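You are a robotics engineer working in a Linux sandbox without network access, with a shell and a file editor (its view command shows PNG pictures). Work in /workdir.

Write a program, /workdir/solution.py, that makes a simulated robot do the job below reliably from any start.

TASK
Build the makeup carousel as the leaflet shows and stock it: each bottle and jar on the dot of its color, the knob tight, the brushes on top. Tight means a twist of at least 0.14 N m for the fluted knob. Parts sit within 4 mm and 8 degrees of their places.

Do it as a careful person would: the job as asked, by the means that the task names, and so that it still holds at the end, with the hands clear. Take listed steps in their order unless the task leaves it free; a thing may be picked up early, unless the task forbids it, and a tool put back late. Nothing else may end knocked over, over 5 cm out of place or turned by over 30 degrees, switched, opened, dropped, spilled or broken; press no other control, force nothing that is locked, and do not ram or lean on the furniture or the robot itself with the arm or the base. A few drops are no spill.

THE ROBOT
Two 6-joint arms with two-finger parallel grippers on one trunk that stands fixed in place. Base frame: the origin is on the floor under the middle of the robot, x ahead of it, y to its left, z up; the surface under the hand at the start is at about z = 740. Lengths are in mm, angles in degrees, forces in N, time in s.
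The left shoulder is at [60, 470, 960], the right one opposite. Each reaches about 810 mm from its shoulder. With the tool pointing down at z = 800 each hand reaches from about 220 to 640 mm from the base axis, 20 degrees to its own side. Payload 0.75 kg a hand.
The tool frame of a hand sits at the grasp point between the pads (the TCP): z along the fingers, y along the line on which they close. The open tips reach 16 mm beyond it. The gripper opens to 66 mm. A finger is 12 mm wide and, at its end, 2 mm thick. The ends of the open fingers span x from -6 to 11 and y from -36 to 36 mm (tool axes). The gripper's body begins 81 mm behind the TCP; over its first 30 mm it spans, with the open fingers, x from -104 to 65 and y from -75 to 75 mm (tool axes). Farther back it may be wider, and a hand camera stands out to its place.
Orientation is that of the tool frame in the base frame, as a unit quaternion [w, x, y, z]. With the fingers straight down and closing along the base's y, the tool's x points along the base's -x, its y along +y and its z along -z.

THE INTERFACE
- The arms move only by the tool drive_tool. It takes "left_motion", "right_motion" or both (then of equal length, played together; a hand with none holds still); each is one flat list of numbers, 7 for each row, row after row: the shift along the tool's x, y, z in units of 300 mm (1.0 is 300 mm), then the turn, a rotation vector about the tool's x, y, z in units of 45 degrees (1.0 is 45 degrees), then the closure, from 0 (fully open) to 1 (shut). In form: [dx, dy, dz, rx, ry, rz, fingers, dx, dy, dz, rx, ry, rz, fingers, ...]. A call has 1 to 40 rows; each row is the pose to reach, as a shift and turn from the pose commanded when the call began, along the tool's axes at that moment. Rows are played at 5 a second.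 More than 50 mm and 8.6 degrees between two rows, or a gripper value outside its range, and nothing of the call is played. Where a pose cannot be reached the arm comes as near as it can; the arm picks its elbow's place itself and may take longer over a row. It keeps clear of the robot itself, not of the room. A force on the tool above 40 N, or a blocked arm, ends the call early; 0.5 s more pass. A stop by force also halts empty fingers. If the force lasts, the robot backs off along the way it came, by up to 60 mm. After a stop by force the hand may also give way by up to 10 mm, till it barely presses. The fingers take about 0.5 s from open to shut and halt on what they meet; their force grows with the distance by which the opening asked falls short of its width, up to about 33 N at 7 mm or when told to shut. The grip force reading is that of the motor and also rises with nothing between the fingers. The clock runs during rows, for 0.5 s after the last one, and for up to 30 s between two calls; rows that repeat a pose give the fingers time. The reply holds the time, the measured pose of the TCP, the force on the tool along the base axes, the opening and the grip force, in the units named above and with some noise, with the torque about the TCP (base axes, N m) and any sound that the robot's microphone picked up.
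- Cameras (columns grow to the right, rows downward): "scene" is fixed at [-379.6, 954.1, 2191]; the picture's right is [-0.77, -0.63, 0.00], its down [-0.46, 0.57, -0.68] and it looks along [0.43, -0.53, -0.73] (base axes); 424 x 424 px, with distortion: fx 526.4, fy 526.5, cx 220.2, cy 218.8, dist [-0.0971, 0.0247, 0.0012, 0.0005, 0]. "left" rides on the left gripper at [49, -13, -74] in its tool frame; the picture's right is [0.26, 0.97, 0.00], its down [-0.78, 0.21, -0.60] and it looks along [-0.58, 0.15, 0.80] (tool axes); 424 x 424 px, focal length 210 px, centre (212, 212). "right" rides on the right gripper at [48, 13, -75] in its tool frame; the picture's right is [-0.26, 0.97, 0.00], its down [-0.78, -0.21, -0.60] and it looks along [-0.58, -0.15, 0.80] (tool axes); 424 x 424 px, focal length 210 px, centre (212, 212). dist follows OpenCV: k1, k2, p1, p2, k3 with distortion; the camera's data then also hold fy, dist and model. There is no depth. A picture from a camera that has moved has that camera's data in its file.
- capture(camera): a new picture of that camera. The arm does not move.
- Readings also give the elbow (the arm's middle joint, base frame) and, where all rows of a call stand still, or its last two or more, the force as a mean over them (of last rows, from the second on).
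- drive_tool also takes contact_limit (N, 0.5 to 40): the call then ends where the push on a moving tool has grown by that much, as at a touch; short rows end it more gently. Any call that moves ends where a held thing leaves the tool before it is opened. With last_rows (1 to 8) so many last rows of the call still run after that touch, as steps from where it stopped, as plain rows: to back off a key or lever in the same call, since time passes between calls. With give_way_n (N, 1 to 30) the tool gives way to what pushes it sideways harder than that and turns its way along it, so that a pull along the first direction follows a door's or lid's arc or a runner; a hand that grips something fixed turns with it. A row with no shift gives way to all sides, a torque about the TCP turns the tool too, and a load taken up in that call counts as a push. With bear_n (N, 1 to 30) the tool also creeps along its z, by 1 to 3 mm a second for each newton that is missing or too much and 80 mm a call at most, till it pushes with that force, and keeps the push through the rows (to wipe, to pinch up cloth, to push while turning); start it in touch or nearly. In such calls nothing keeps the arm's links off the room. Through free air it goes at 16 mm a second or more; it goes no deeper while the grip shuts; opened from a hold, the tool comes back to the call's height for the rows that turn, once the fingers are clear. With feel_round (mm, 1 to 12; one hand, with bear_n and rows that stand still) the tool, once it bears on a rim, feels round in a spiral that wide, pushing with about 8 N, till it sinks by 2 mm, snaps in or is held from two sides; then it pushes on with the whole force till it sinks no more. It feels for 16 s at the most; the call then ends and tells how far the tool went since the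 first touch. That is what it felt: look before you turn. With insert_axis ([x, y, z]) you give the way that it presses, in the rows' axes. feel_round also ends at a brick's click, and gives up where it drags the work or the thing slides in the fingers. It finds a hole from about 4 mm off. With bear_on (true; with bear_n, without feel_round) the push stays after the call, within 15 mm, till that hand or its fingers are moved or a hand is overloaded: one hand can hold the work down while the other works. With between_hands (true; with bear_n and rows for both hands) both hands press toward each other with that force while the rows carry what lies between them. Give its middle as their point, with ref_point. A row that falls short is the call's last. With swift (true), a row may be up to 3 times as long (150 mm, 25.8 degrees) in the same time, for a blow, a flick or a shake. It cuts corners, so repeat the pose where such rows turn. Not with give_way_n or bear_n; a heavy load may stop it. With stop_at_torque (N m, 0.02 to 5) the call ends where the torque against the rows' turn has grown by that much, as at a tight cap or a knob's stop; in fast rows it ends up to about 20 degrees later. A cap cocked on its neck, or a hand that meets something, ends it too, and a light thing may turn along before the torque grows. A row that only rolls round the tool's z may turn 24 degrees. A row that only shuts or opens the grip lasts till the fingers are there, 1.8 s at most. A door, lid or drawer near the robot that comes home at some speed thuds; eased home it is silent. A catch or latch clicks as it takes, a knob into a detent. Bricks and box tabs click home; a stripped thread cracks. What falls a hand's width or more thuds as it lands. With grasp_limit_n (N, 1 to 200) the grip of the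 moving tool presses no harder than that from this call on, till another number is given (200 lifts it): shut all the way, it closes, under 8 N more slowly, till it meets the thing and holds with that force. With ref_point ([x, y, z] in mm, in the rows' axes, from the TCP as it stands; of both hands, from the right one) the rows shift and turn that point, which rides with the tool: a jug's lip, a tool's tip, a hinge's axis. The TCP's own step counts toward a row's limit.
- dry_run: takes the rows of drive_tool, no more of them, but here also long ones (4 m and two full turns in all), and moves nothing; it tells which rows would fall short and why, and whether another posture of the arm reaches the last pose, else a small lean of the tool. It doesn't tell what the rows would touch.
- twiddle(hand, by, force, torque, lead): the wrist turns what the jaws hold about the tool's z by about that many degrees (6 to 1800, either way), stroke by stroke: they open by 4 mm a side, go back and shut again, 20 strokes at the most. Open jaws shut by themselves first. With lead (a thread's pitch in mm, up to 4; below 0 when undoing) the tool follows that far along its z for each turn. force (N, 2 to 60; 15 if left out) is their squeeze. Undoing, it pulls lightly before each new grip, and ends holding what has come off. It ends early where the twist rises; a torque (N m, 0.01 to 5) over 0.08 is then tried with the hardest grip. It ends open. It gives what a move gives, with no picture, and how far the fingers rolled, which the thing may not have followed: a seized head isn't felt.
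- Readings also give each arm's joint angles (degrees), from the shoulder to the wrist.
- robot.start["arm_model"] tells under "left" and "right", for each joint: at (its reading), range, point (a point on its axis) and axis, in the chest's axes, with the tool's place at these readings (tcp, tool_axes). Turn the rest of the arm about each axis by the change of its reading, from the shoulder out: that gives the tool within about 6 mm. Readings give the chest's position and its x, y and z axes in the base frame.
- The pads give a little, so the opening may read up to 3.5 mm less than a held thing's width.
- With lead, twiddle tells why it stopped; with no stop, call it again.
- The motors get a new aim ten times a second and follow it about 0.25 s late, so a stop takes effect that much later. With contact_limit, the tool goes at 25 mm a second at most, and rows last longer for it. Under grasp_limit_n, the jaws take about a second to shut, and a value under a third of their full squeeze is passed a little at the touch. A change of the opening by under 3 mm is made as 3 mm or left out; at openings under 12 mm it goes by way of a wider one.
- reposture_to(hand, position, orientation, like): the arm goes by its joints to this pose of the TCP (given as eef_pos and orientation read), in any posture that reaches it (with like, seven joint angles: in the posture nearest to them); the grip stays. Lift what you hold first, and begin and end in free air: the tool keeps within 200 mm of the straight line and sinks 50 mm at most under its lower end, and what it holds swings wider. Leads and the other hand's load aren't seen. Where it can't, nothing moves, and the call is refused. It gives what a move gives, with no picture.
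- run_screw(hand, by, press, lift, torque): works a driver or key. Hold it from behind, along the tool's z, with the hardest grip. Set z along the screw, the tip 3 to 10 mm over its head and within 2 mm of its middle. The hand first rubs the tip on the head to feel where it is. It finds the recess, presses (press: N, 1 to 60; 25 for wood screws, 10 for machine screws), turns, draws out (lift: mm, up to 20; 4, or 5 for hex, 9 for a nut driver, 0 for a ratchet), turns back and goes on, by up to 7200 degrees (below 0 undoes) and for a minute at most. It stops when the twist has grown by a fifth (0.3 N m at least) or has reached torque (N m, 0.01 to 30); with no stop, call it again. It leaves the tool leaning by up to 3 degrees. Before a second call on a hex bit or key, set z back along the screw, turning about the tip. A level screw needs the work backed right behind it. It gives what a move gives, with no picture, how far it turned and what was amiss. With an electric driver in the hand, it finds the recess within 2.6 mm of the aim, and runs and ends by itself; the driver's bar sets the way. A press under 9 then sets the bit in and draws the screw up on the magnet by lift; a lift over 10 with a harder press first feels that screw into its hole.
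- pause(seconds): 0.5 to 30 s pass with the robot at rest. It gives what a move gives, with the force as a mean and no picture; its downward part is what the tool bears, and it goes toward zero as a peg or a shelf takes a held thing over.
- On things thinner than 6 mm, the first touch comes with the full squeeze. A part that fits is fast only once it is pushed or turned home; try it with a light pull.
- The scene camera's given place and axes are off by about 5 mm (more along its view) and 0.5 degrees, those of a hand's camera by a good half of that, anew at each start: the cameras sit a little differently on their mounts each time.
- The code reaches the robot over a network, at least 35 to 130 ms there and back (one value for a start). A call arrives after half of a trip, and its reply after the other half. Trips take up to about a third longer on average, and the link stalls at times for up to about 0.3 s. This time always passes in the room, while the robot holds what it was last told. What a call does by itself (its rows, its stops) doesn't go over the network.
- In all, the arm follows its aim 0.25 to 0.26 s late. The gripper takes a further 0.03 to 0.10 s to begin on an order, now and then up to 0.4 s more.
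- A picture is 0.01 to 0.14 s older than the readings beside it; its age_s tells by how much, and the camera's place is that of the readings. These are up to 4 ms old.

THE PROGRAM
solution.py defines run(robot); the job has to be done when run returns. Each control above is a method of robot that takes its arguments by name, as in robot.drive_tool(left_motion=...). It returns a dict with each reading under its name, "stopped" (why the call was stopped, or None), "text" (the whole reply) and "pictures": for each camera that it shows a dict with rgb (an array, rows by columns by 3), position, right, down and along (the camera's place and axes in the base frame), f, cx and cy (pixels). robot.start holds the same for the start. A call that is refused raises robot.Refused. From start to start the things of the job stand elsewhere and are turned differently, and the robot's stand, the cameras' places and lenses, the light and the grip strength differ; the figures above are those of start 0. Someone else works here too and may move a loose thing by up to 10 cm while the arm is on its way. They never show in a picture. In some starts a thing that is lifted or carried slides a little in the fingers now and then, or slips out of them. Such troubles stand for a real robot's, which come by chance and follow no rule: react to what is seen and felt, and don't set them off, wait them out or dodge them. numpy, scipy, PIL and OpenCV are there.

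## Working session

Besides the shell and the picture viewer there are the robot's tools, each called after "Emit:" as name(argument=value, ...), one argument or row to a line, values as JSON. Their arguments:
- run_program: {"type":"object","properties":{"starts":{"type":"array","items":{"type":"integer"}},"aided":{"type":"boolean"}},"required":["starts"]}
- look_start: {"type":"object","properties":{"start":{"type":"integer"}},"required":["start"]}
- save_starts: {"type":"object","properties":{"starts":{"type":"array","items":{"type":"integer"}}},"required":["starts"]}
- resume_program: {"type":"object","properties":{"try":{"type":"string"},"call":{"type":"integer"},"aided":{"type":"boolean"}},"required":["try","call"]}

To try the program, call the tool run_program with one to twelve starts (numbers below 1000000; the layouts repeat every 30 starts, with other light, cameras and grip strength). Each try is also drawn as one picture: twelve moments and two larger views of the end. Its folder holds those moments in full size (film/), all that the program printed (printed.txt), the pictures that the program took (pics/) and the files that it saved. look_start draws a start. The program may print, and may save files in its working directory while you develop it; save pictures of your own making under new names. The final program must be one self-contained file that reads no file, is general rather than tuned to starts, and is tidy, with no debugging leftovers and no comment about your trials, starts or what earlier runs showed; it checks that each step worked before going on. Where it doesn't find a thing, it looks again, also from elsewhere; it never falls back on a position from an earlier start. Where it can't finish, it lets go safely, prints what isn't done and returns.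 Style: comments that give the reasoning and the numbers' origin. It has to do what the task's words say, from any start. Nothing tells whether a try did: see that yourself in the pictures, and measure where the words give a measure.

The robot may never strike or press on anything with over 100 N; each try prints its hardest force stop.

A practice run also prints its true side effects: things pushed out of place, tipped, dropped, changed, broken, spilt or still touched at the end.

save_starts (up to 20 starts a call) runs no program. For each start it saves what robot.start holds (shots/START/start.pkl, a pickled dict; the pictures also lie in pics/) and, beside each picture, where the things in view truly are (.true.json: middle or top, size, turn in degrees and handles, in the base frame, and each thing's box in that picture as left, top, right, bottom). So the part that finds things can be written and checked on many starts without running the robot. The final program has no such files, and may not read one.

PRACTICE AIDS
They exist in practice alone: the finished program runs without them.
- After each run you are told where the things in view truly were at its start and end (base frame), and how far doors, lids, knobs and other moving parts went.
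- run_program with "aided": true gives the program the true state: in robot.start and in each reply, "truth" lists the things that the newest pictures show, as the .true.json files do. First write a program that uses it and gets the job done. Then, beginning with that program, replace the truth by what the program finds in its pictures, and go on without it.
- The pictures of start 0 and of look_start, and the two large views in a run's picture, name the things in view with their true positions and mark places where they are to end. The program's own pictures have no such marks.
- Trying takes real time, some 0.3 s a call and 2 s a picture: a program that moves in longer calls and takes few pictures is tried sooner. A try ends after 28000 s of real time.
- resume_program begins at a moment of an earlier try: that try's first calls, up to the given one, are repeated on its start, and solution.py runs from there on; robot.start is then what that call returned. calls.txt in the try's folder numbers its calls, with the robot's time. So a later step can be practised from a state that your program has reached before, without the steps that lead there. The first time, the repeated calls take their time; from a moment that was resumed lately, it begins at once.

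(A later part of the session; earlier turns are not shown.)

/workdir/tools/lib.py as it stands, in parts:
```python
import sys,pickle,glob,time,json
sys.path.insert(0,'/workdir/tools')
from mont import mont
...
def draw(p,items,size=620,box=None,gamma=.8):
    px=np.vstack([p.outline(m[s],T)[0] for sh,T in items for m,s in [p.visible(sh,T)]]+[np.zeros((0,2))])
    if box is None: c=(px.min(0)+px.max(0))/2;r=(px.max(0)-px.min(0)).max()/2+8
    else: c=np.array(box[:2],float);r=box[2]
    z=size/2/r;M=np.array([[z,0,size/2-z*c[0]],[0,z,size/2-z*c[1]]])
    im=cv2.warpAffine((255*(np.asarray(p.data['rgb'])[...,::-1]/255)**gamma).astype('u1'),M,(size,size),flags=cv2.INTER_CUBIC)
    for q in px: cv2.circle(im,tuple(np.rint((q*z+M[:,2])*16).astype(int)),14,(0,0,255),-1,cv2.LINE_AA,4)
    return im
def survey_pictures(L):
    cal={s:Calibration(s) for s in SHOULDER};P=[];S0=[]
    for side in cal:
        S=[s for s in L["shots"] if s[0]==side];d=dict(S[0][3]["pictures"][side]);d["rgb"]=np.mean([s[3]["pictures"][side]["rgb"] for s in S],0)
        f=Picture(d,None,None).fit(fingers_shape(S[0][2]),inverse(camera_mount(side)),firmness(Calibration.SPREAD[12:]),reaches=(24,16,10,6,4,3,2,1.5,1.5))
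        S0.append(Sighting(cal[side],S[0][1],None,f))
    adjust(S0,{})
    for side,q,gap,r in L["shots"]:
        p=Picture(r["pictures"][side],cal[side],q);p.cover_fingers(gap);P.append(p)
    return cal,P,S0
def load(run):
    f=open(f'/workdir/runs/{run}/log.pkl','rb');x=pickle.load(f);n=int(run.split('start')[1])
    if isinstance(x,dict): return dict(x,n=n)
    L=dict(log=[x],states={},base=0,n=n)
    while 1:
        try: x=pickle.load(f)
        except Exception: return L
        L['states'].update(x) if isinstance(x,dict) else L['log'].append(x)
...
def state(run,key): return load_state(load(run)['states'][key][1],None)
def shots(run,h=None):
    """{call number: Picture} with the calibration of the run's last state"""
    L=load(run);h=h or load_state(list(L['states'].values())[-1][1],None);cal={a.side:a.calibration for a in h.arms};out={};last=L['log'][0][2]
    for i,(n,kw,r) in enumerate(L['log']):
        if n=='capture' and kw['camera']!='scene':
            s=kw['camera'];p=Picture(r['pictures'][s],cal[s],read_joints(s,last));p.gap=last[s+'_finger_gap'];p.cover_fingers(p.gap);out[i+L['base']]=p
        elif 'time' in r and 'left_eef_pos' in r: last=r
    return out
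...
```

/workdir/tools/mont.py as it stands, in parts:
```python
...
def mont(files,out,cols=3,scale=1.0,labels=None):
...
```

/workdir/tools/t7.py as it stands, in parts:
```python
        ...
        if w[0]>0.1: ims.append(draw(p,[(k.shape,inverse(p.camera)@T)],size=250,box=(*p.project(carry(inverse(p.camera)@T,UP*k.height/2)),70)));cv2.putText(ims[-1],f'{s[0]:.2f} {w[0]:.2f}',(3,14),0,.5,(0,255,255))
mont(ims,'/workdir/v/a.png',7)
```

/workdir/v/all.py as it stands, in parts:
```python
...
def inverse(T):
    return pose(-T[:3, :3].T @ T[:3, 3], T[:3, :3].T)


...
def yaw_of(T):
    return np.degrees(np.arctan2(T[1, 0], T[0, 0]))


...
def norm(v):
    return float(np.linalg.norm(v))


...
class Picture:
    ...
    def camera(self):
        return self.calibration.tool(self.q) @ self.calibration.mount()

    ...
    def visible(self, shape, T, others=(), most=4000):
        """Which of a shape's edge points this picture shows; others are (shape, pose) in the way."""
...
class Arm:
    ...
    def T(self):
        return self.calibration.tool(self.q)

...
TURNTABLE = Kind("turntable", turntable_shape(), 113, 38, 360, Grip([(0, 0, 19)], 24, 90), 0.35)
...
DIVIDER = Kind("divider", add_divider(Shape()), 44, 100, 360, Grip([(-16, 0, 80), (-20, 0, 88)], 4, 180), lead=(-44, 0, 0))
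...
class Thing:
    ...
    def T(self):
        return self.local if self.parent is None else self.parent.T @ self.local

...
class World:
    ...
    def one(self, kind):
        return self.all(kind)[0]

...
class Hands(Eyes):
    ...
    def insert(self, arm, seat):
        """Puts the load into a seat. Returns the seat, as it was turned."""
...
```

```bash
cd /workdir; for s in 2 4 12 24 1 6; do echo "=== $s"; grep -n -E "SAY|gauge|order" runs/032_start$s/log.txt | cut -c1-150 | head -14; grep MARK runs/032_start$s/log.txt | tail -1; done
```

```text
=== 2
67:198 gauge left [(np.float64(1.5), 0.95), (np.float64(1.6), 0.95)]
69:207 gauge right [(np.float64(2.0), 0.93), (np.float64(2.0), 0.94)]
72:207 order 1.35
73:207 order 1.07
74:207 order 0.85
79:221 SAY Try 1 with the yellow jar: the yellow jar slipped out of the fingers.
299:539 SAY Try 1 with the divider: the divider sticks.
301:540 SAY Try 2 with the divider: the divider cannot be set down the way it lies in the fingers.
313:612 SAY Try 3 with the divider: the rack is not to be found.
315:670 SAY Try 4 with the divider: the rack is not to be found.
317:728 SAY Try 5 with the divider: the rack is not to be found.
319:786 SAY Try 6 with the divider: the rack is not to be found.
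321:844 SAY Try 7 with the divider: the rack is not to be found.
323:845 SAY Giving up: the divider would not go into its place.
845 MARK trouble8 1462 96 248
=== 4
5:54 SAY Try 1 with the teal jar: the teal jar is not where it was.
31:142 SAY Try 1 with the glide ring: the glide ring slipped out of the fingers.
70:218 gauge left [(np.float64(-1.1), 0.95), (np.float64(-0.6), 0.94)]
72:227 gauge right [(np.float64(-0.5), 0.94), (np.float64(-0.9), 0.96)]
75:227 order 1.29
76:227 order 1.01
77:227 order 1.21
244:477 SAY Try 1 with the divider: the divider is not where it was.
246:533 SAY Try 2 with the divider: the rack is not to be found.
248:589 SAY Try 3 with the divider: the rack is not to be found.
250:645 SAY Try 4 with the divider: the rack is not to be found.
252:701 SAY Try 5 with the divider: the rack is not to be found.
254:757 SAY Try 6 with the divider: the rack is not to be found.
256:813 SAY Try 7 with the divider: the rack is not to be found.
814 MARK trouble9 1351 100 249
=== 12
59:199 gauge left [(np.float64(-0.7), 0.93), (np.float64(-0.8), 0.92)]
61:208 gauge right [(np.float64(-0.6), 0.93), (np.float64(-0.9), 0.97)]
64:208 order 1.26
65:208 order 1.09
66:208 order 1.12
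70:214 SAY Try 1 with the yellow jar: the yellow jar is not where it was.
248:483 SAY Try 1 with the divider: the divider is not where it was.
250:540 SAY Try 2 with the divider: the rack is not to be found.
252:598 SAY Try 3 with the divider: the rack is not to be found.
254:656 SAY Try 4 with the divider: the rack is not to be found.
256:714 SAY Try 5 with the divider: the rack is not to be found.
258:772 SAY Try 6 with the divider: the rack is not to be found.
260:830 SAY Try 7 with the divider: the rack is not to be found.
262:831 SAY Giving up: the divider would not go into its place.
831 MARK trouble8 1425 99 249
=== 24
68:193 gauge left [(np.float64(-0.6), 0.95), (np.float64(-0.4), 0.97)]
70:202 gauge right [(np.float64(-0.2), 0.96), (np.float64(0.2), 0.95)]
73:202 order 1.35
74:202 order 1.1
75:202 order 1.15
336:576 SAY Try 1 with the divider: the divider sticks.
375:613 SAY Try 2 with the divider: the divider sticks.
392:643 SAY Try 3 with the divider: the fingers missed the divider.
399:658 SAY Try 4 with the divider: the fingers missed the divider.
406:677 SAY Try 5 with the divider: the fingers missed the divider.
413:692 SAY Try 6 with the divider: the fingers missed the divider.
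420:708 SAY Try 7 with the divider: the fingers missed the divider.
422:709 SAY Giving up: the divider would not go into its place.
423:711 SAY Not done: the deck is not in its place; the brush is not in its place; the brush is not in its place; the brush is not in its place; the b
709 MARK trouble7 1423 78 249
=== 1
59:200 gauge left [(np.float64(0.6), 0.96), (np.float64(0.2), 0.96)]
61:209 gauge right [(np.float64(1.1), 0.95), (np.float64(1.1), 0.96)]
64:209 order 1.31
65:209 order 1.02
66:209 order 1.23
70:214 SAY Try 1 with the yellow jar: the yellow jar is not where it was.
239:477 SAY Try 1 with the divider: the divider sticks.
287:525 SAY Try 2 with the divider: the divider sticks.
296:594 SAY Try 3 with the divider: the rack is not to be found.
298:649 SAY Try 4 with the divider: the rack is not to be found.
300:704 SAY Try 5 with the divider: the rack is not to be found.
302:759 SAY Try 6 with the divider: the rack is not to be found.
304:814 SAY Try 7 with the divider: the rack is not to be found.
306:815 SAY Giving up: the divider would not go into its place.
815 MARK trouble8 1464 104 249
=== 6
67:210 gauge left [(np.float64(0.9), 0.96), (np.float64(0.8), 0.96)]
69:219 gauge right [(np.float64(1.1), 0.91), (np.float64(0.9), 0.94)]
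72:219 order 1.36
73:219 order 1.02
74:219 order 0.98
241:464 SAY Try 1 with the divider: the divider is not where it was.
244:520 SAY Try 2 with the divider: neither arm can bring the divider to its place.
246:576 SAY Try 3 with the divider: the rack is not to be found.
248:632 SAY Try 4 with the divider: the rack is not to be found.
250:688 SAY Try 5 with the divider: the rack is not to be found.
252:744 SAY Try 6 with the divider: the rack is not to be found.
254:800 SAY Try 7 with the divider: the rack is not to be found.
256:801 SAY Giving up: the divider would not go into its place.
257:801 SAY Not done: the deck is not in its place; the brush is not in its place; the brush is not in its place; the brush is not in its place; the b
801 MARK trouble7 1242 86 249
```

```bash
cd /workdir; for s in 6 1; do echo "=== $s"; awk '/MARK column/{f=1} f' runs/032_start$s/log.txt | cut -c1-170 | head -42; done
```

```text
=== 6
459 MARK column1 750 52 249
459 plan divider right 2.9 20
462 spot rack [ 0.59  0.06 -0.03 -0.08] 0.87 0.21
464 spot rack [ 4.57 -0.02  0.   -0.46] 0.6 0.05
464 SAY Try 1 with the divider: the divider is not where it was.
465 MARK trouble1 756 52 249
520 spot rack [-7.78 -8.3   0.    0.13] 0.75 0.59
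520 SAY Try 2 with the divider: neither arm can bring the divider to its place.
521 MARK trouble2 828 57 249
576 SAY Try 3 with the divider: the rack is not to be found.
577 MARK trouble3 901 63 249
632 SAY Try 4 with the divider: the rack is not to be found.
633 MARK trouble4 986 69 249
688 SAY Try 5 with the divider: the rack is not to be found.
689 MARK trouble5 1071 75 249
744 SAY Try 6 with the divider: the rack is not to be found.
745 MARK trouble6 1156 80 249
800 SAY Try 7 with the divider: the rack is not to be found.
801 MARK trouble7 1242 86 249
801 SAY Giving up: the divider would not go into its place.
801 SAY Not done: the deck is not in its place; the brush is not in its place; the brush is not in its place; the brush is not in its place; the brush is not in its place
=== 1
445 MARK column1 784 61 249
445 plan divider right 2.9 20
450 spot rack [-0.42  0.62  0.02  0.  ] 0.93 0.57
452 spot rack [ 0.38  0.11  0.02 -0.02] 0.95 0.51
458 grip 3.1 [-0.27 -0.16 -0.33 -0.25  0.63  0.43]
461 held [-0.61  0.07  0.04 -0.05 -0.3  -0.05] 0.93 0.41
461 spot turntable [-0.62  0.88 -0.01 -0.07] 0.7 0.2
464 held [-0.14 -0.09  0.04 -0.1  -0.2   0.03] 0.91 0.41
464 rocked [-0.61  0.36  0.09 -0.81 -0.56 -0.31] 0.76 0.2
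464 lie [ 1.22  1.43 93.73 -0.58 -1.23  0.06] 1.0 [10.6, 16.7, 1.7]
466 held [-0.13  0.01  0.06  0.03  0.54 -0.27] 0.95 0.41
466 rocked [-1.17  0.3   0.17 -0.86 -0.58 -0.33] 0.77 0.2
466 lie [-1.63  0.92 87.14 -0.87 -0.27  0.43] 1.0 [-1.9, -2.9, 2.1]
467 lowered 77 [ 2.92 -0.49 78.82  0.13 -0.5   0.01] [1.0, 1.9, 2.9]
468 lowered 69 [-0.6  -1.64 67.11 -0.18 -0.04 -0.19] [-4.8, -8.6, -0.8]
469 lowered 57 [ 0.55 -1.39 57.    0.   -0.15 -0.05] [0.2, 0.1, 3.9]
470 lowered 47 [ 0.4  -0.89 47.42 -0.01 -0.08 -0.1 ] [0.8, 0.9, 2.8]
471 lowered 37 [ 2.14 -0.7  39.56  0.03 -0.44 -0.02] [1.9, 2.6, 3.9]
472 lowered 30 [ 0.9  -0.81 29.6   0.07 -0.22 -0.15] [2.1, 3.3, 3.2]
473 lowered 20 [ 0.09 -0.36 20.75  0.22  0.04 -0.08] [1.5, 2.2, 3.2]
474 lowered 11 [ 1.8  -0.57 11.8   0.06 -0.4  -0.06] [2.2, 3.3, 2.9]
475 lowered 2 [ 0.53 -1.37  0.85 -0.05  0.07 -0.25] [-4.4, -7.6, 1.7]
477 held [ 0.63 -0.31 -0.04 -0.43 -1.01 -0.64] 0.29 0.42
477 slid? [ -3.17  -0.31 -11.52   1.91 -21.35  -1.17] 0.55 0.36
477 slid? [-21.    -0.16  13.29   0.12 -35.78  -1.59] 0.55 0.23
477 rocked [-0.47  1.26  0.09 -0.78  0.06 -0.67] 0.76 0.09
477 lie [ 30.28  -3.62   8.27  -3.17 -21.2    1.  ] 0.8 [-3.2, -5.8, -1.8]
477 SAY Try 1 with the divider: the divider sticks.
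478 MARK trouble2 867 67 249
480 held [-0.27 -0.05 -0.04 -0.05  0.58  0.85] 0.33 0.36
480 slid? [ 8.36  0.21 17.72 -1.9  20.82  1.26] 0.86 0.44
480 spot turntable [-0.21  0.14  0.04 -1.05] 0.65 0.37
482 held [-0.06 -0.07 -0.02 -0.06  0.52  0.16] 0.96 0.43
482 spot turntable [-0.09  0.06 -0.02 -0.19] 0.75 0.2
488 held [-0.24  0.07 -0.    0.33  0.63 -0.35] 0.9 0.43
488 rocked [-0.9   0.68  0.27 -0.64 -0.7  -0.32] 0.75 0.2
488 lie [-3.19  1.97 94.46 -0.8  -0.03  1.  ] 0.9 [-4.2, -6.8, 5.0]
490 held [-0.08  0.09 -0.04  0.24  1.52 -0.23] 0.92 0.44
490 rocked [-0.78  0.37  0.19 -0.62 -0.6  -0.29] 0.78 0.19
490 lie [-2.2   2.18 94.25 -0.9   0.85  1.13] 0.9 [-0.8, -2.5, 6.5]
492 held [ 0.03 -0.01  0.01 -0.18  0.24  0.25] 0.9 0.43
492 spot turntable [ 0.03 -0.21 -0.06 -0.01] 0.73 0.18
```

```bash
cd /workdir; sed -n 40,70p tools/lib.py; cat tools/mont.py; cat > /tmp/t.py <<'E'
import sys;sys.path.insert(0,'/workdir/tools')
from lib import *
ims=[]
for run,calls in (('032_start1',(466,477,480)),('032_start24',(576,613,643)),('032_start6',(462,464,465))):
    L=load(run)['log']
    for c in calls:
        i=max(k for k in range(c+1) if L[k][0]=='capture');p=list(L[i][2]['pictures'].values())[0]
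        im=np.ascontiguousarray(np.asarray(p['rgb'])[...,::-1]);cv2.putText(im,run[4:]+' %d'%i,(5,20),0,.6,(0,0,255),2);ims.append(im)
cv2.imwrite('/workdir/v/a.png',np.vstack([np.hstack(ims[i:i+3]) for i in (0,3,6)]))
E
python3 /tmp/t.py
```

```text
def shots(run,h=None):
    """{call number: Picture} with the calibration of the run's last state"""
    L=load(run);h=h or load_state(list(L['states'].values())[-1][1],None);cal={a.side:a.calibration for a in h.arms};out={};last=L['log'][0][2]
    for i,(n,kw,r) in enumerate(L['log']):
        if n=='capture' and kw['camera']!='scene':
            s=kw['camera'];p=Picture(r['pictures'][s],cal[s],read_joints(s,last));p.gap=last[s+'_finger_gap'];p.cover_fingers(p.gap);out[i+L['base']]=p
        elif 'time' in r and 'left_eef_pos' in r: last=r
    return out
def bgr(p): return np.asarray(p.data['rgb'])[...,::-1].astype('u1').copy()
import sys,cv2,numpy as np
def mont(files,out,cols=3,scale=1.0,labels=None):
    ims=[]
    for i,f in enumerate(files):
        im=cv2.imread(f) if isinstance(f,str) else f
        im=cv2.resize(im,None,fx=scale,fy=scale,interpolation=cv2.INTER_CUBIC)
        lab=labels[i] if labels else (f.split('/')[-1] if isinstance(f,str) else '')
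        cv2.putText(im,str(lab),(4,14),0,0.5,(0,255,255),1)
        ims.append(im)
    h=max(i.shape[0] for i in ims);w=max(i.shape[1] for i in ims)
    rows=(len(ims)+cols-1)//cols
    M=np.zeros((rows*h,cols*w,3),np.uint8)
    for i,im in enumerate(ims): M[i//cols*h:i//cols*h+im.shape[0],i%cols*w:i%cols*w+im.shape[1]]=im
    cv2.imwrite(out,M)
if __name__=='__main__':
    mont(sys.argv[4:],sys.argv[1],int(sys.argv[2]),float(sys.argv[3]))
```

View /workdir/v/a.png

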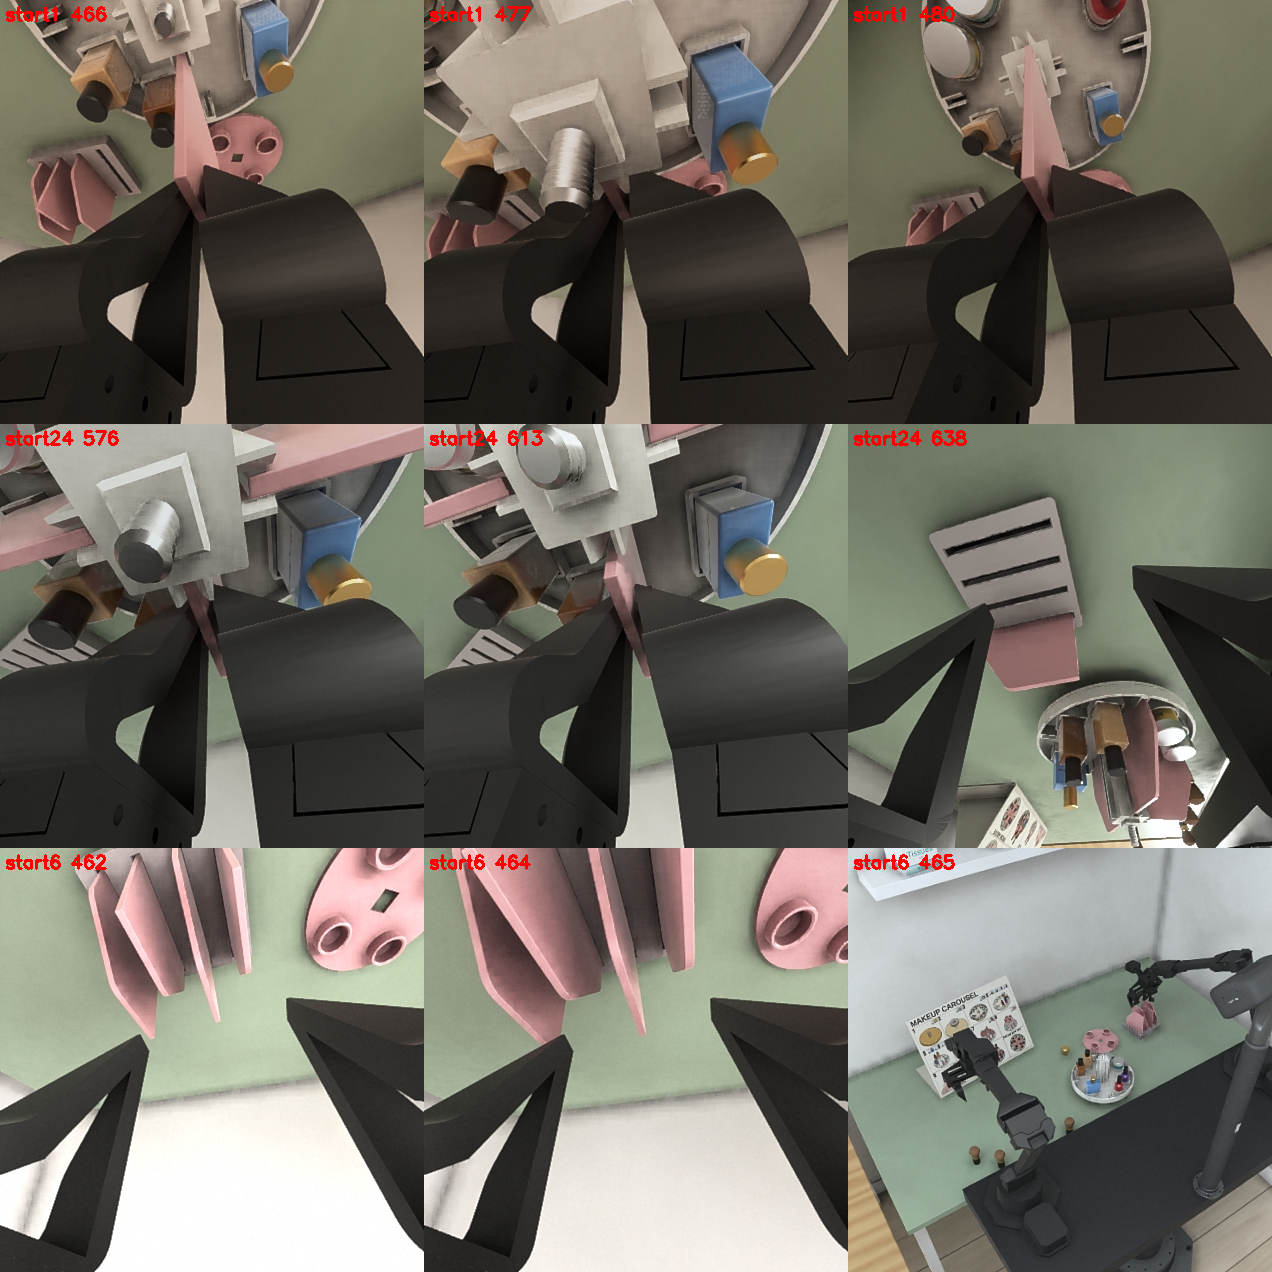

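```bash
cd /workdir; echo 12; awk '/MARK column/{f=1} f' runs/032_start12/log.txt | cut -c1-130 | head -42; echo 24;  awk '$1>=555 && $1<=660' runs/032_start24/log.txt | grep -v -E "rocked|spot turn" | cut -c1-130
```

```text
12
425 MARK column1 716 57 249
425 plan divider right 2.9 20
431 spot rack [-6.58 -1.42 -0.   -0.08] 0.77 0.14
433 spot rack [-1.48 -0.14 -0.   -0.24] 0.82 0.1
438 grip 2.7 [ 0.25  0.54  0.07 -0.42 -0.02  0.14]
441 held [-1.32  0.17 -0.3  -0.01 -3.36 -0.29] 0.78 0.42
441 spot turntable [ 1.26  1.32  0.04 -0.21] 0.75 0.3
443 held [-0.4  -0.    0.01 -0.02 -1.04 -0.09] 0.84 0.42
443 spot turntable [-0.18 -0.18  0.08  0.03] 0.74 0.36
449 held [-0.25 -0.01  0.03 -0.17 -0.57 -0.05] 0.86 0.42
449 rocked [ 0.1   0.15  0.02 -0.67  0.48 -0.57] 0.77 0.31
449 lie [-2.55  2.25 88.82 -0.18  0.07  0.51] 0.8 [0.0, -1.0, 2.0]
450 lowered 78 [ 0.46  0.62 76.18  0.18  0.01 -0.08] [0.1, 3.0, 2.9]
451 lowered 66 [-0.64  0.34 65.72  0.38  0.25  0.2 ] [0.4, 2.3, 2.4]
452 lowered 56 [ 1.2   0.87 54.47  0.18 -0.03  0.24] [0.8, 5.0, 2.9]
453 lowered 44 [ 1.08  0.82 43.64  0.25  0.14  0.45] [-0.3, 1.9, 4.3]
454 lowered 34 [ 2.68  0.97 30.83  0.39 -0.16  0.24] [1.7, 4.1, 3.7]
455 lowered 21 [ 2.66  0.75 19.26  0.22  0.25  0.45] [-0.6, 4.3, 3.8]
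456 lowered 9 [ 4.45  0.6   8.84  0.1  -0.16  0.39] [-0.6, 3.3, 6.3]
457 lowered -1 [ 4.65 -3.01  7.64 -0.69  0.16  0.58] [-1.7, 4.7, 15.2]
459 held [-1.08 -0.25  0.09  0.21 -1.05  0.38] 0.89 0.46
459 spot turntable [ 0.59 -0.68 -0.05 -0.66] 0.75 0.28
460 lowered 0 [ 4.53 -1.07  6.98 -0.44  0.08  0.75] [-3.4, -1.6, 12.3]
462 held [-0.94 -0.    0.16  0.12  0.87  0.  ] 0.9 0.47
462 spot turntable [-0.12  0.04 -0.05 -0.08] 0.72 0.29
463 lowered -1 [ 5.12 -2.2   6.28 -0.63  0.53  1.5 ] [-1.9, 5.8, 15.9]
465 held [-0.33 -0.08  0.12 -0.1   0.78 -0.02] 0.92 0.46
465 spot turntable [ 0.3   0.07 -0.06 -0.31] 0.71 0.29
466 lowered -1 [ 3.4  -4.27  7.6  -0.69  0.17 -0.64] [-5.9, -10.0, 9.7]
468 held [-0.4  -0.03  0.13 -0.55  0.57  0.02] 0.9 0.45
468 spot turntable [-0.55 -0.08 -0.09 -0.51] 0.69 0.28
469 lowered 0 [ 3.42 -1.16  7.14 -0.7   0.31  2.59] [-0.5, 6.7, 14.9]
471 held [-0.23 -0.06  0.13  0.27  0.52 -0.05] 0.93 0.45
471 spot turntable [ 0.37  0.09 -0.18  0.62] 0.71 0.28
472 lowered -1 [ 2.55 -3.83  7.53 -0.5   0.35 -1.62] [-3.3, -5.4, 11.2]
474 held [-0.13 -0.04  0.15 -0.03  0.34  0.13] 0.93 0.45
474 spot turntable [-0.07 -0.05 -0.07 -0.89] 0.72 0.27
476 held [-0.13 -0.02  0.13 -0.08  0.19  0.02] 0.93 0.45
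476 rocked [ 0.05 -0.06 -0.1  -0.07  0.26 -0.12] 0.72 0.28
476 lie [ 1.94  0.74  9.33 -0.58 -0.53  0.83] 0.3 [0.9, 2.3, 0.9]
479 spot turntable [0.07 0.12 0.04 0.08] 0.72 0.3
479 after [-0.15  0.99 -2.41  0.26 -0.37  0.82] 1.0 0.36
24
556 grip 2.9 [ 0.71  0.26 -0.2   0.01  0.13 -0.15]
559 held [-0.81 -0.14  0.09 -0.04  0.04 -0.12] 0.93 0.45
565 held [-0.16 -0.07  0.09 -0.06  0.08  0.08] 0.94 0.45
565 lie [ 1.96  3.21 89.56 -1.74  1.27 -0.59] 1.9 [1.4, 3.4, 3.4]
566 lowered 80 [ 1.58 -0.86 80.86 -0.08  0.02 -0.2 ] [0.7, 1.6, 3.2]
567 lowered 71 [ 0.96 -0.79 70.2  -0.03 -0.23 -0.11] [2.5, 3.0, 3.0]
568 lowered 60 [ 0.63 -0.73 60.9  -0.08 -0.06 -0.23] [1.0, 1.3, 3.4]
569 lowered 51 [ 0.02 -0.88 50.78 -0.07  0.07 -0.29] [1.2, 1.3, 4.6]
570 lowered 41 [ 1.27 -1.29 40.4  -0.09 -0.26 -0.56] [1.6, 3.6, 3.4]
571 lowered 30 [ 0.41 -0.87 30.37  0.01 -0.11 -0.12] [1.9, 1.4, 2.9]
572 lowered 20 [ 0.09 -0.49 20.15 -0.04  0.08 -0.28] [-0.6, -1.0, 3.9]
573 lowered 10 [ 1.09 -0.18 10.53  0.03 -0.3  -0.24] [0.8, 1.6, 3.6]
574 lowered 1 [-0.1  -2.02 -0.41 -0.31  0.18 -0.29] [-6.3, -8.2, 2.4]
576 held [-0.24 -0.11 -0.16  0.07 -3.96 -1.17] 0.6 0.45
576 slid? [ 4.69 -0.63  1.36  0.38 -1.17  0.4 ] 0.66 0.48
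576 lie [-4.55 -0.91 -3.31 -1.19 -2.5   1.54] 1.6 [-0.2, 0.9, 0.2]
576 SAY Try 1 with the divider: the divider sticks.
577 MARK trouble1 1144 66 249
579 held [ 2.22  0.08 -0.   -0.81  1.89 -0.39] 0.8 0.48
585 held [0.42 0.01 0.08 0.16 0.62 0.24] 0.75 0.49
585 lie [-1.98  2.83 91.97 -1.4   0.61 -0.18] 1.3 [12.0, 16.9, 1.9]
586 lowered 82 [ 2.79  0.18 83.25  0.05 -0.25 -0.17] [12.3, 14.8, 0.7]
587 lowered 73 [ 0.12  1.42 76.96  0.35  0.15 -0.15] [0.3, 0.4, 2.8]
589 held [-0.2   0.02  0.05 -0.01 -1.82 -0.22] 0.82 0.48
590 lowered 75 [-1.44 -0.12 74.85  0.01  0.12  0.45] [-1.5, -1.2, 1.6]
591 lowered 65 [ 1.26 -0.25 65.66 -0.11 -0.29 -0.06] [0.6, 0.1, 3.4]
592 lowered 56 [ 0.24  1.06 55.83  0.21  0.07 -0.07] [1.2, 1.8, 3.5]
593 lowered 46 [ 1.63 -0.78 46.25  0.11 -0.23 -0.22] [1.3, 0.8, 3.4]
594 lowered 36 [-0.46 -0.13 36.66  0.17  0.27 -0.13] [-1.5, -2.2, 1.8]
595 lowered 27 [ 1.46 -0.7  27.77  0.1  -0.1  -0.23] [-0.2, 0.1, 2.3]
596 lowered 18 [ 0.86 -0.42 19.06  0.11 -0.03 -0.08] [0.1, -0.1, 3.5]
597 lowered 9 [ 2.47 -0.47 11.92  0.   -0.33 -0.2 ] [0.1, 0.2, 3.5]
598 lowered 2 [ 2.87  3.37  8.35  0.98 -0.42 -0.5 ] [2.4, 3.4, 10.5]
600 held [ 0.12 -0.05  0.06  0.18 -0.52 -0.07] 0.76 0.48
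601 lowered 2 [ 2.7   3.62  8.6   0.82 -0.28  0.87] [0.4, 2.6, 8.1]
603 held [-0.79  0.04  0.03 -0.03 -1.41 -0.06] 0.75 0.48
604 lowered 3 [ 3.81  1.17 10.03  0.63 -0.37 -0.91] [-7.5, -9.9, 4.2]
606 held [0.58 0.04 0.02 0.09 0.85 0.15] 0.61 0.48
606 slid? [-8.67 -0.33  3.33 -0.21 -5.51 -0.56] 0.74 0.45
607 lowered 3 [11.39  2.35  8.4   0.68 -0.78  1.7 ] [-3.6, -7.8, 0.5]
609 held [ 0.55 -0.16 -0.05 -0.66  1.57  0.01] 0.71 0.45
609 slid? [-4.64  0.23 19.57  0.28 -1.94  0.53] 0.73 0.43
610 lowered 2 [ 8.37 -3.89  1.97  0.27 -0.48 -2.67] [5.7, 4.8, 2.5]
611 lowered -2 [ 8.29 -3.81  2.17  0.09 -0.24 -2.99] [-6.7, -10.5, 0.7]
613 held [ 0.09 -0.02 -0.17  0.2   3.63  0.42] 0.64 0.46
613 slid? [  5.91  -0.28   3.52  -0.01 -11.54  -0.44] 0.87 0.36
613 lie [ 20.32  -3.13  -4.83  -0.43 -11.74  -2.29] 0.0 [-2.7, -4.1, -0.9]
613 SAY Try 2 with the divider: the divider sticks.
614 MARK trouble2 1300 70 249
617 held [ 0.31  0.17  0.    0.26 -0.11  0.07] 0.67 0.36
617 slid? [-7.81 -0.76  2.8  -0.02 18.66  1.14] 0.96 0.46
617 spot rack [-0.19  0.17  0.07  0.04] 0.96 0.33
620 held [ 0.07 -0.1   0.05 -0.01  0.11  0.37] 0.94 0.47
620 spot rack [ 0.45 -0.34  0.13 -0.05] 0.94 0.66
624 held [ 0.1  -0.03  0.05 -0.03  0.01  0.07] 0.96 0.47
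624 lie [ 0.72 -0.96  6.06 -0.04 -0.16  0.23] 0.0 [0.1, 0.9, 2.6]
625 lowered -2 [ 0.78 -0.48 -1.9  -0.05 -0.35  0.18] [1.5, 1.4, 3.4]
627 held [-0.17 -0.05  0.03  0.08 -0.06 -0.08] 0.97 0.47
627 lie [ 1.09 -0.74 -2.29 -0.06 -0.4   0.25] 0.0 [0.0, 0.1, -0.2]
634 spot rack [ 0.02 -0.07  0.02 -0.24] 0.68 0.53
634 plan divider right 1.1 0
636 spot rack [-1.19 -0.96 -0.01  0.05] 0.65 0.69
638 spot rack [ 0.3  -0.3  -0.04  0.01] 0.69 0.55
642 grip 0.0 [ 0.73  0.32  0.6  -0.02  0.3  -0.26]
643 SAY Try 3 with the divider: the fingers missed the divider.
644 MARK trouble3 1351 73 249
649 spot rack [ 0.12 -0.13  0.01 -0.38] 0.6 0.61
649 plan divider right 1.1 0
651 spot rack [-1.69 -0.59 -0.01 -0.01] 0.76 0.59
653 spot rack [ 0.17 -0.23 -0.04  0.1 ] 0.69 0.55
657 grip 0.0 [-0.04  0.06  0.46  0.12  0.38 -0.01]
658 SAY Try 4 with the divider: the fingers missed the divider.
659 MARK trouble4 1368 74 249
```

```bash
cd /workdir; grep -h -B1 "slid?" runs/032_*/log.txt | cut -c1-100 | head -60; for s in 2 4 12 24 1 6; do grep -E "after|MARK" runs/032_start$s/log.txt | grep -v trouble | awk '/after/{a=a" | "$0} /MARK/{print $3, a; a=""}' | cut -c1-150 | tail -n +3; done | awk '{print}' | sort | cut -c1-130
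```

```text
477 held [ 0.63 -0.31 -0.04 -0.43 -1.01 -0.64] 0.29 0.42
477 slid? [ -3.17  -0.31 -11.52   1.91 -21.35  -1.17] 0.55 0.36
477 slid? [-21.    -0.16  13.29   0.12 -35.78  -1.59] 0.55 0.23
--
480 held [-0.27 -0.05 -0.04 -0.05  0.58  0.85] 0.33 0.36
480 slid? [ 8.36  0.21 17.72 -1.9  20.82  1.26] 0.86 0.44
--
523 held [ 0.65 -0.56 -0.49 -0.15  5.36  0.56] 0.69 0.34
523 slid? [ 1.9  -0.6   4.88 -0.31 11.   -0.61] 0.98 0.34
--
265 held [ 0.   -0.03 -0.03  0.03 -0.   -0.1 ] 0.72 0.49
265 slid? [-0.09 -0.08  0.1   0.02 -0.13 -0.13] 0.72 0.5
--
61 held [ 1.62  0.27  0.27 -0.31 -0.11  0.01] 0.71 0.56
61 slid? [ 0.21  0.02  5.4  -0.3   0.51  0.01] 0.97 0.58
--
246 held [-0.16 -0.04  0.57 -0.04  0.18  0.1 ] 0.72 0.49
246 slid? [-0.69 -0.28  2.61 -0.12  1.04  0.39] 0.97 0.51
--
347 held [-0.24  0.54  0.13  0.65  0.72  2.55] 0.58 0.6
347 slid? [ 0.25 -0.64  7.47 -0.12 -0.46  2.92] 0.87 0.63
--
372 held [-1.09  0.33  0.06 -0.77  2.14 -1.48] 0.7 0.58
372 slid? [-0.11  0.28  7.23 -0.86  0.97 -1.85] 0.92 0.59
--
539 held [-0.17  0.05 -0.03 -0.06  0.98 -0.14] 0.48 0.42
539 slid? [ -6.51  -0.43   7.85  -0.48 -25.1    2.15] 0.87 0.21
--
544 held [-0.52  0.17 -0.06 -0.02 -0.53  0.67] 0.41 0.19
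544 slid? [ 0.72 -0.81 -0.75 -0.   25.76 -3.07] 0.94 0.43
--
543 held [-0.43 -0.05 -0.08  0.08 -2.26 -0.51] 0.5 0.45
543 slid? [ 4.96 -0.26  0.1   0.08 -1.85 -0.29] 0.63 0.47
--
576 held [-0.24 -0.11 -0.16  0.07 -3.96 -1.17] 0.6 0.45
576 slid? [ 4.69 -0.63  1.36  0.38 -1.17  0.4 ] 0.66 0.48
--
606 held [0.58 0.04 0.02 0.09 0.85 0.15] 0.61 0.48
606 slid? [-8.67 -0.33  3.33 -0.21 -5.51 -0.56] 0.74 0.45
--
609 held [ 0.55 -0.16 -0.05 -0.66  1.57  0.01] 0.71 0.45
609 slid? [-4.64  0.23 19.57  0.28 -1.94  0.53] 0.73 0.43
--
613 held [ 0.09 -0.02 -0.17  0.2   3.63  0.42] 0.64 0.46
613 slid? [  5.91  -0.28   3.52  -0.01 -11.54  -0.44] 0.87 0.36
--
617 held [ 0.31  0.17  0.    0.26 -0.11  0.07] 0.67 0.36
617 slid? [-7.81 -0.76  2.8  -0.02 18.66  1.14] 0.96 0.46
--
197 held [ 0.26 -0.02  0.25  0.06 -2.51  0.83] 0.25 0.21
197 slid? [ 1.3  -0.08  6.87 -0.09  0.47  0.08] 0.84 0.23
--
279 held [ 0.21  0.26 -0.35 -0.38  0.67  0.02] 0.69 0.47
279 slid? [ 1.54  0.13 -3.93  0.23  4.67 -0.03] 0.92 0.46
brown  | 394 after [-1.2   0.35 -0.51 -0.06 -0.02 -1.98] 0.82 0.51
brown  | 396 after [-0.09 -0.06 -1.82 -0.61 -0.05  0.59] 0.82 0.53
brown  | 408 after [ 0.47 -0.25 -1.14 -0.46  0.39  0.43] 0.92 0.66
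brown  | 412 after [-0.47  0.04 -0.16  0.04  0.18  1.49] 0.83 0.67
brown  | 415 after [ 0.31  0.75 -2.16 -0.53 -0.22 -0.73] 0.86 0.54
brown  | 424 after [-0.02 -0.3  -0.48 -0.03  0.02  0.1 ] 0.94 0.6
column1  | 425 after [-0.25 -0.    1.92 -0.3  -0.03  0.04] 0.72 0.37
column1  | 434 after [ 0.55 -0.28  0.11  0.01  0.08 -0.08] 0.8 0.35
column1  | 439 after [-0.35  0.29  0.34 -0.2   0.38 -0.09] 0.87 0.24
column1  | 440 after [ 0.02 -0.61  0.45 -0.16  0.1  -0.12] 0.83 0.35
column1  | 445 after [ 0.34  0.22  0.46 -0.02 -0.35  0.12] 0.93 0.27
column1  | 459 after [-0.22 -0.1   0.1   0.07  0.06 -0.19] 0.89 0.35
divider1  | 471 after [ 0.13  0.63 -2.21  0.03  0.09 -0.07] 0.97 0.4
divider1  | 473 after [-0.27  0.24 -0.89 -0.33 -0.51 -0.44] 0.98 0.29
divider1  | 476 after [ 0.5  -0.22 -6.08 -0.38  0.16  0.29] 0.97 0.4
divider1  | 479 after [-0.15  0.99 -2.41  0.26 -0.37  0.82] 1.0 0.36
divider2  | 508 after [-0.21  0.3  -2.47 -0.33 -0.11  0.03] 0.96 0.32
divider2  | 509 after [ 0.28 -0.08 -2.96  0.04  0.01  0.28] 0.93 0.37
divider3  | 546 after [ 0.   -0.14 -4.74  0.29 -0.03 -0.2 ] 0.93 0.17
glide  | 136 after [-0.13 -0.04 -0.29 -0.26  0.48  0.  ] 0.95 0.67
glide  | 153 after [-0.03  0.49  1.65 -0.56 -0.11  0.2 ] 0.92 0.7
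glide  | 160 after [-0.16  0.2  -0.5  -0.5  -0.   -0.07] 0.89 0.69
glide  | 161 after [ 0.03 -0.74  0.2   1.19 -0.07  0.16] 0.95 0.68
glide  | 161 after [ 0.36  0.28  0.23 -0.39 -0.11  0.05] 0.97 0.69
glide  | 178 after [-0.11 -0.36 -0.64  0.48  0.12 -0.02] 0.93 0.61
perfume1  | 342 after [-0.22 -0.35  0.77  0.05  0.69  0.31] 0.96 0.57
perfume1  | 344 after [ 0.26  0.31  0.98  0.01 -0.94  0.54] 0.97 0.66
perfume1  | 347 after [-0.04 -0.03  1.13 -0.38  0.03  0.63] 0.93 0.54
perfume1  | 357 after [-0.71  0.63  0.41  0.41 -0.36 -0.85] 0.9 0.61
perfume1  | 358 after [-1.49  0.06  0.5   0.21  0.39 -0.86] 0.81 0.64
perfume1  | 362 after [-0.15  0.26  0.39 -0.69  0.29 -0.98] 0.95 0.63
purple  | 271 after [ 0.14 -0.62 -3.52 -0.62 -0.87  0.02] 0.94 0.65
purple  | 291 after [ 0.22  0.67 -1.88 -0.33  1.    0.01] 0.91 0.68
purple  | 297 after [-0.6   0.22  0.49  0.15 -0.89  0.03] 0.98 0.68
purple  | 299 after [-0.41  0.46 -1.3   0.3  -0.7  -0.  ] 0.92 0.7
purple  | 308 after [ 0.98  0.15 -0.9  -0.47  2.09  0.02] 0.8 0.71
purple  | 309 after [ 0.05  0.48 -1.29 -0.4  -0.37 -0.01] 0.89 0.68
red  | 297 after [ 0.45  0.53 -0.63 -0.07 -0.38  0.  ] 0.97 0.68
red  | 317 after [ 0.11 -0.06 -1.81  0.04  0.62 -0.03] 0.86 0.68
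red  | 320 after [-0.03  0.36 -0.52 -0.43 -0.28  0.01] 0.91 0.7
red  | 326 after [ 0.48  0.3  -0.76  0.52  0.12  0.  ] 0.94 0.7
red  | 333 after [ 0.34  0.88 -3.17 -0.17  0.97  0.01] 0.79 0.67
red  | 334 after [ 0.29  0.93 -0.82 -0.45 -0.45  0.  ] 0.96 0.69
tan  | 369 after [-0.97 -0.95 -0.55 -0.02  0.46  2.31] 0.87 0.69
tan  | 372 after [ 0.35 -0.01 -0.14 -0.29 -0.24 -0.23] 0.82 0.64
tan  | 374 after [ 0.42 -0.03 -0.16  0.11 -0.48  0.13] 0.89 0.61
tan  | 381 after [-0.18 -0.46  0.11 -0.15  0.15 -0.66] 0.88 0.55
tan  | 386 after [ 0.19  0.04  1.05  0.63 -0.11  0.28] 0.85 0.66
tan  | 386 after [-0.7   0.67 -1.23 -0.37  0.03 -1.71] 0.85 0.55
teal  | 248 after [-0.37 -0.03  0.19 -0.28 -0.13  0.  ] 0.8 0.56
teal  | 268 after [-0.21  1.49  0.71 -0.6   0.31 -0.01] 0.84 0.53
teal  | 268 after [-0.93 -1.06  0.67 -0.29 -0.28  0.04] 0.71 0.54
teal  | 272 after [ 0.03  0.03  0.96  0.16 -0.18 -0.  ] 0.76 0.56
teal  | 282 after [-1.38 -0.52  1.43  0.14 -0.28  0.03] 0.76 0.53
teal  | 287 after [-0.27 -0.02  0.8   0.09  0.24 -0.01] 0.73 0.57
turntable1  | 188 after [ 0.11 -0.03 -0.22  0.02 -0.15  0.06] 0.93 0.37
turntable1  | 192 after [ 0.19 -0.84 -0.65  0.58  0.33 -0.17] 0.89 0.47
turntable1  | 192 after [ 0.94 -0.6   1.66 -0.13  0.11 -0.05] 0.94 0.45
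turntable1  | 194 after [ 0.07 -0.35  0.3   0.11 -0.17  0.13] 0.94 0.35
turntable1  | 204 after [-0.77 -0.86  1.02  0.1   0.11  0.21] 0.95 0.42
turntable1  | 212 after [-0.65 -0.49 -1.03  0.02 -0.33 -0.1 ] 0.94 0.41
yellow  | 225 after [-0.28  1.38  0.22 -0.3   0.09  0.04] 0.84 0.52
yellow  | 242 after [-0.88 -0.56  0.44  0.07  0.1   0.06] 0.79 0.55
yellow  | 244 after [ 0.91 -0.16  0.59  0.1   0.19  0.  ] 0.9 0.54
yellow  | 246 after [-0.6  -0.54  0.09 -0.04  0.24  0.  ] 0.87 0.53
yellow  | 256 after [-0.63  0.02  0.59 -0.4   0.25 -0.02] 0.8 0.55
yellow  | 257 after [-0.31 -0.8   1.42  0.23 -0.18 -0.01] 0.9 0.54
```

```bash
cd /workdir; cat > /tmp/t.py <<'E'
import sys;sys.path.insert(0,'/workdir/tools')
from lib import *
ims=[]
S=shots('032_start12');h=state('032_start12','divider1');d=[t for t in h.world.things if t.kind is DIVIDER and t.seat][0]
print(d.T[:3,3],yaw_of(d.T),h.world.one(TURNTABLE).T[:3,3])
for c in (449,459,476,479):
    p=S[c];ims.append(draw(p,[(DIVIDER.shape,inverse(p.camera)@d.T)] if c==479 else [],500,(212,170,170)))
for c in list(S)[list(S).index(479)+1:][:40]:
    p=S[c];m,s=p.visible(DIVIDER.shape,inverse(p.camera)@d.T)
    if s.mean()>.5 and len(ims)<6 and norm(p.camera[:3,3]-d.T[:3,3])<370: ims.append(draw(p,[(DIVIDER.shape,inverse(p.camera)@d.T)],500));print(c)
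mont(ims,'/workdir/v/a.png',3,1)
E
python3 /tmp/t.py
```

```text
[266.49  14.52 771.  ] 154.72646854655656 [321.2  -11.31 766.  ]
513
536
```

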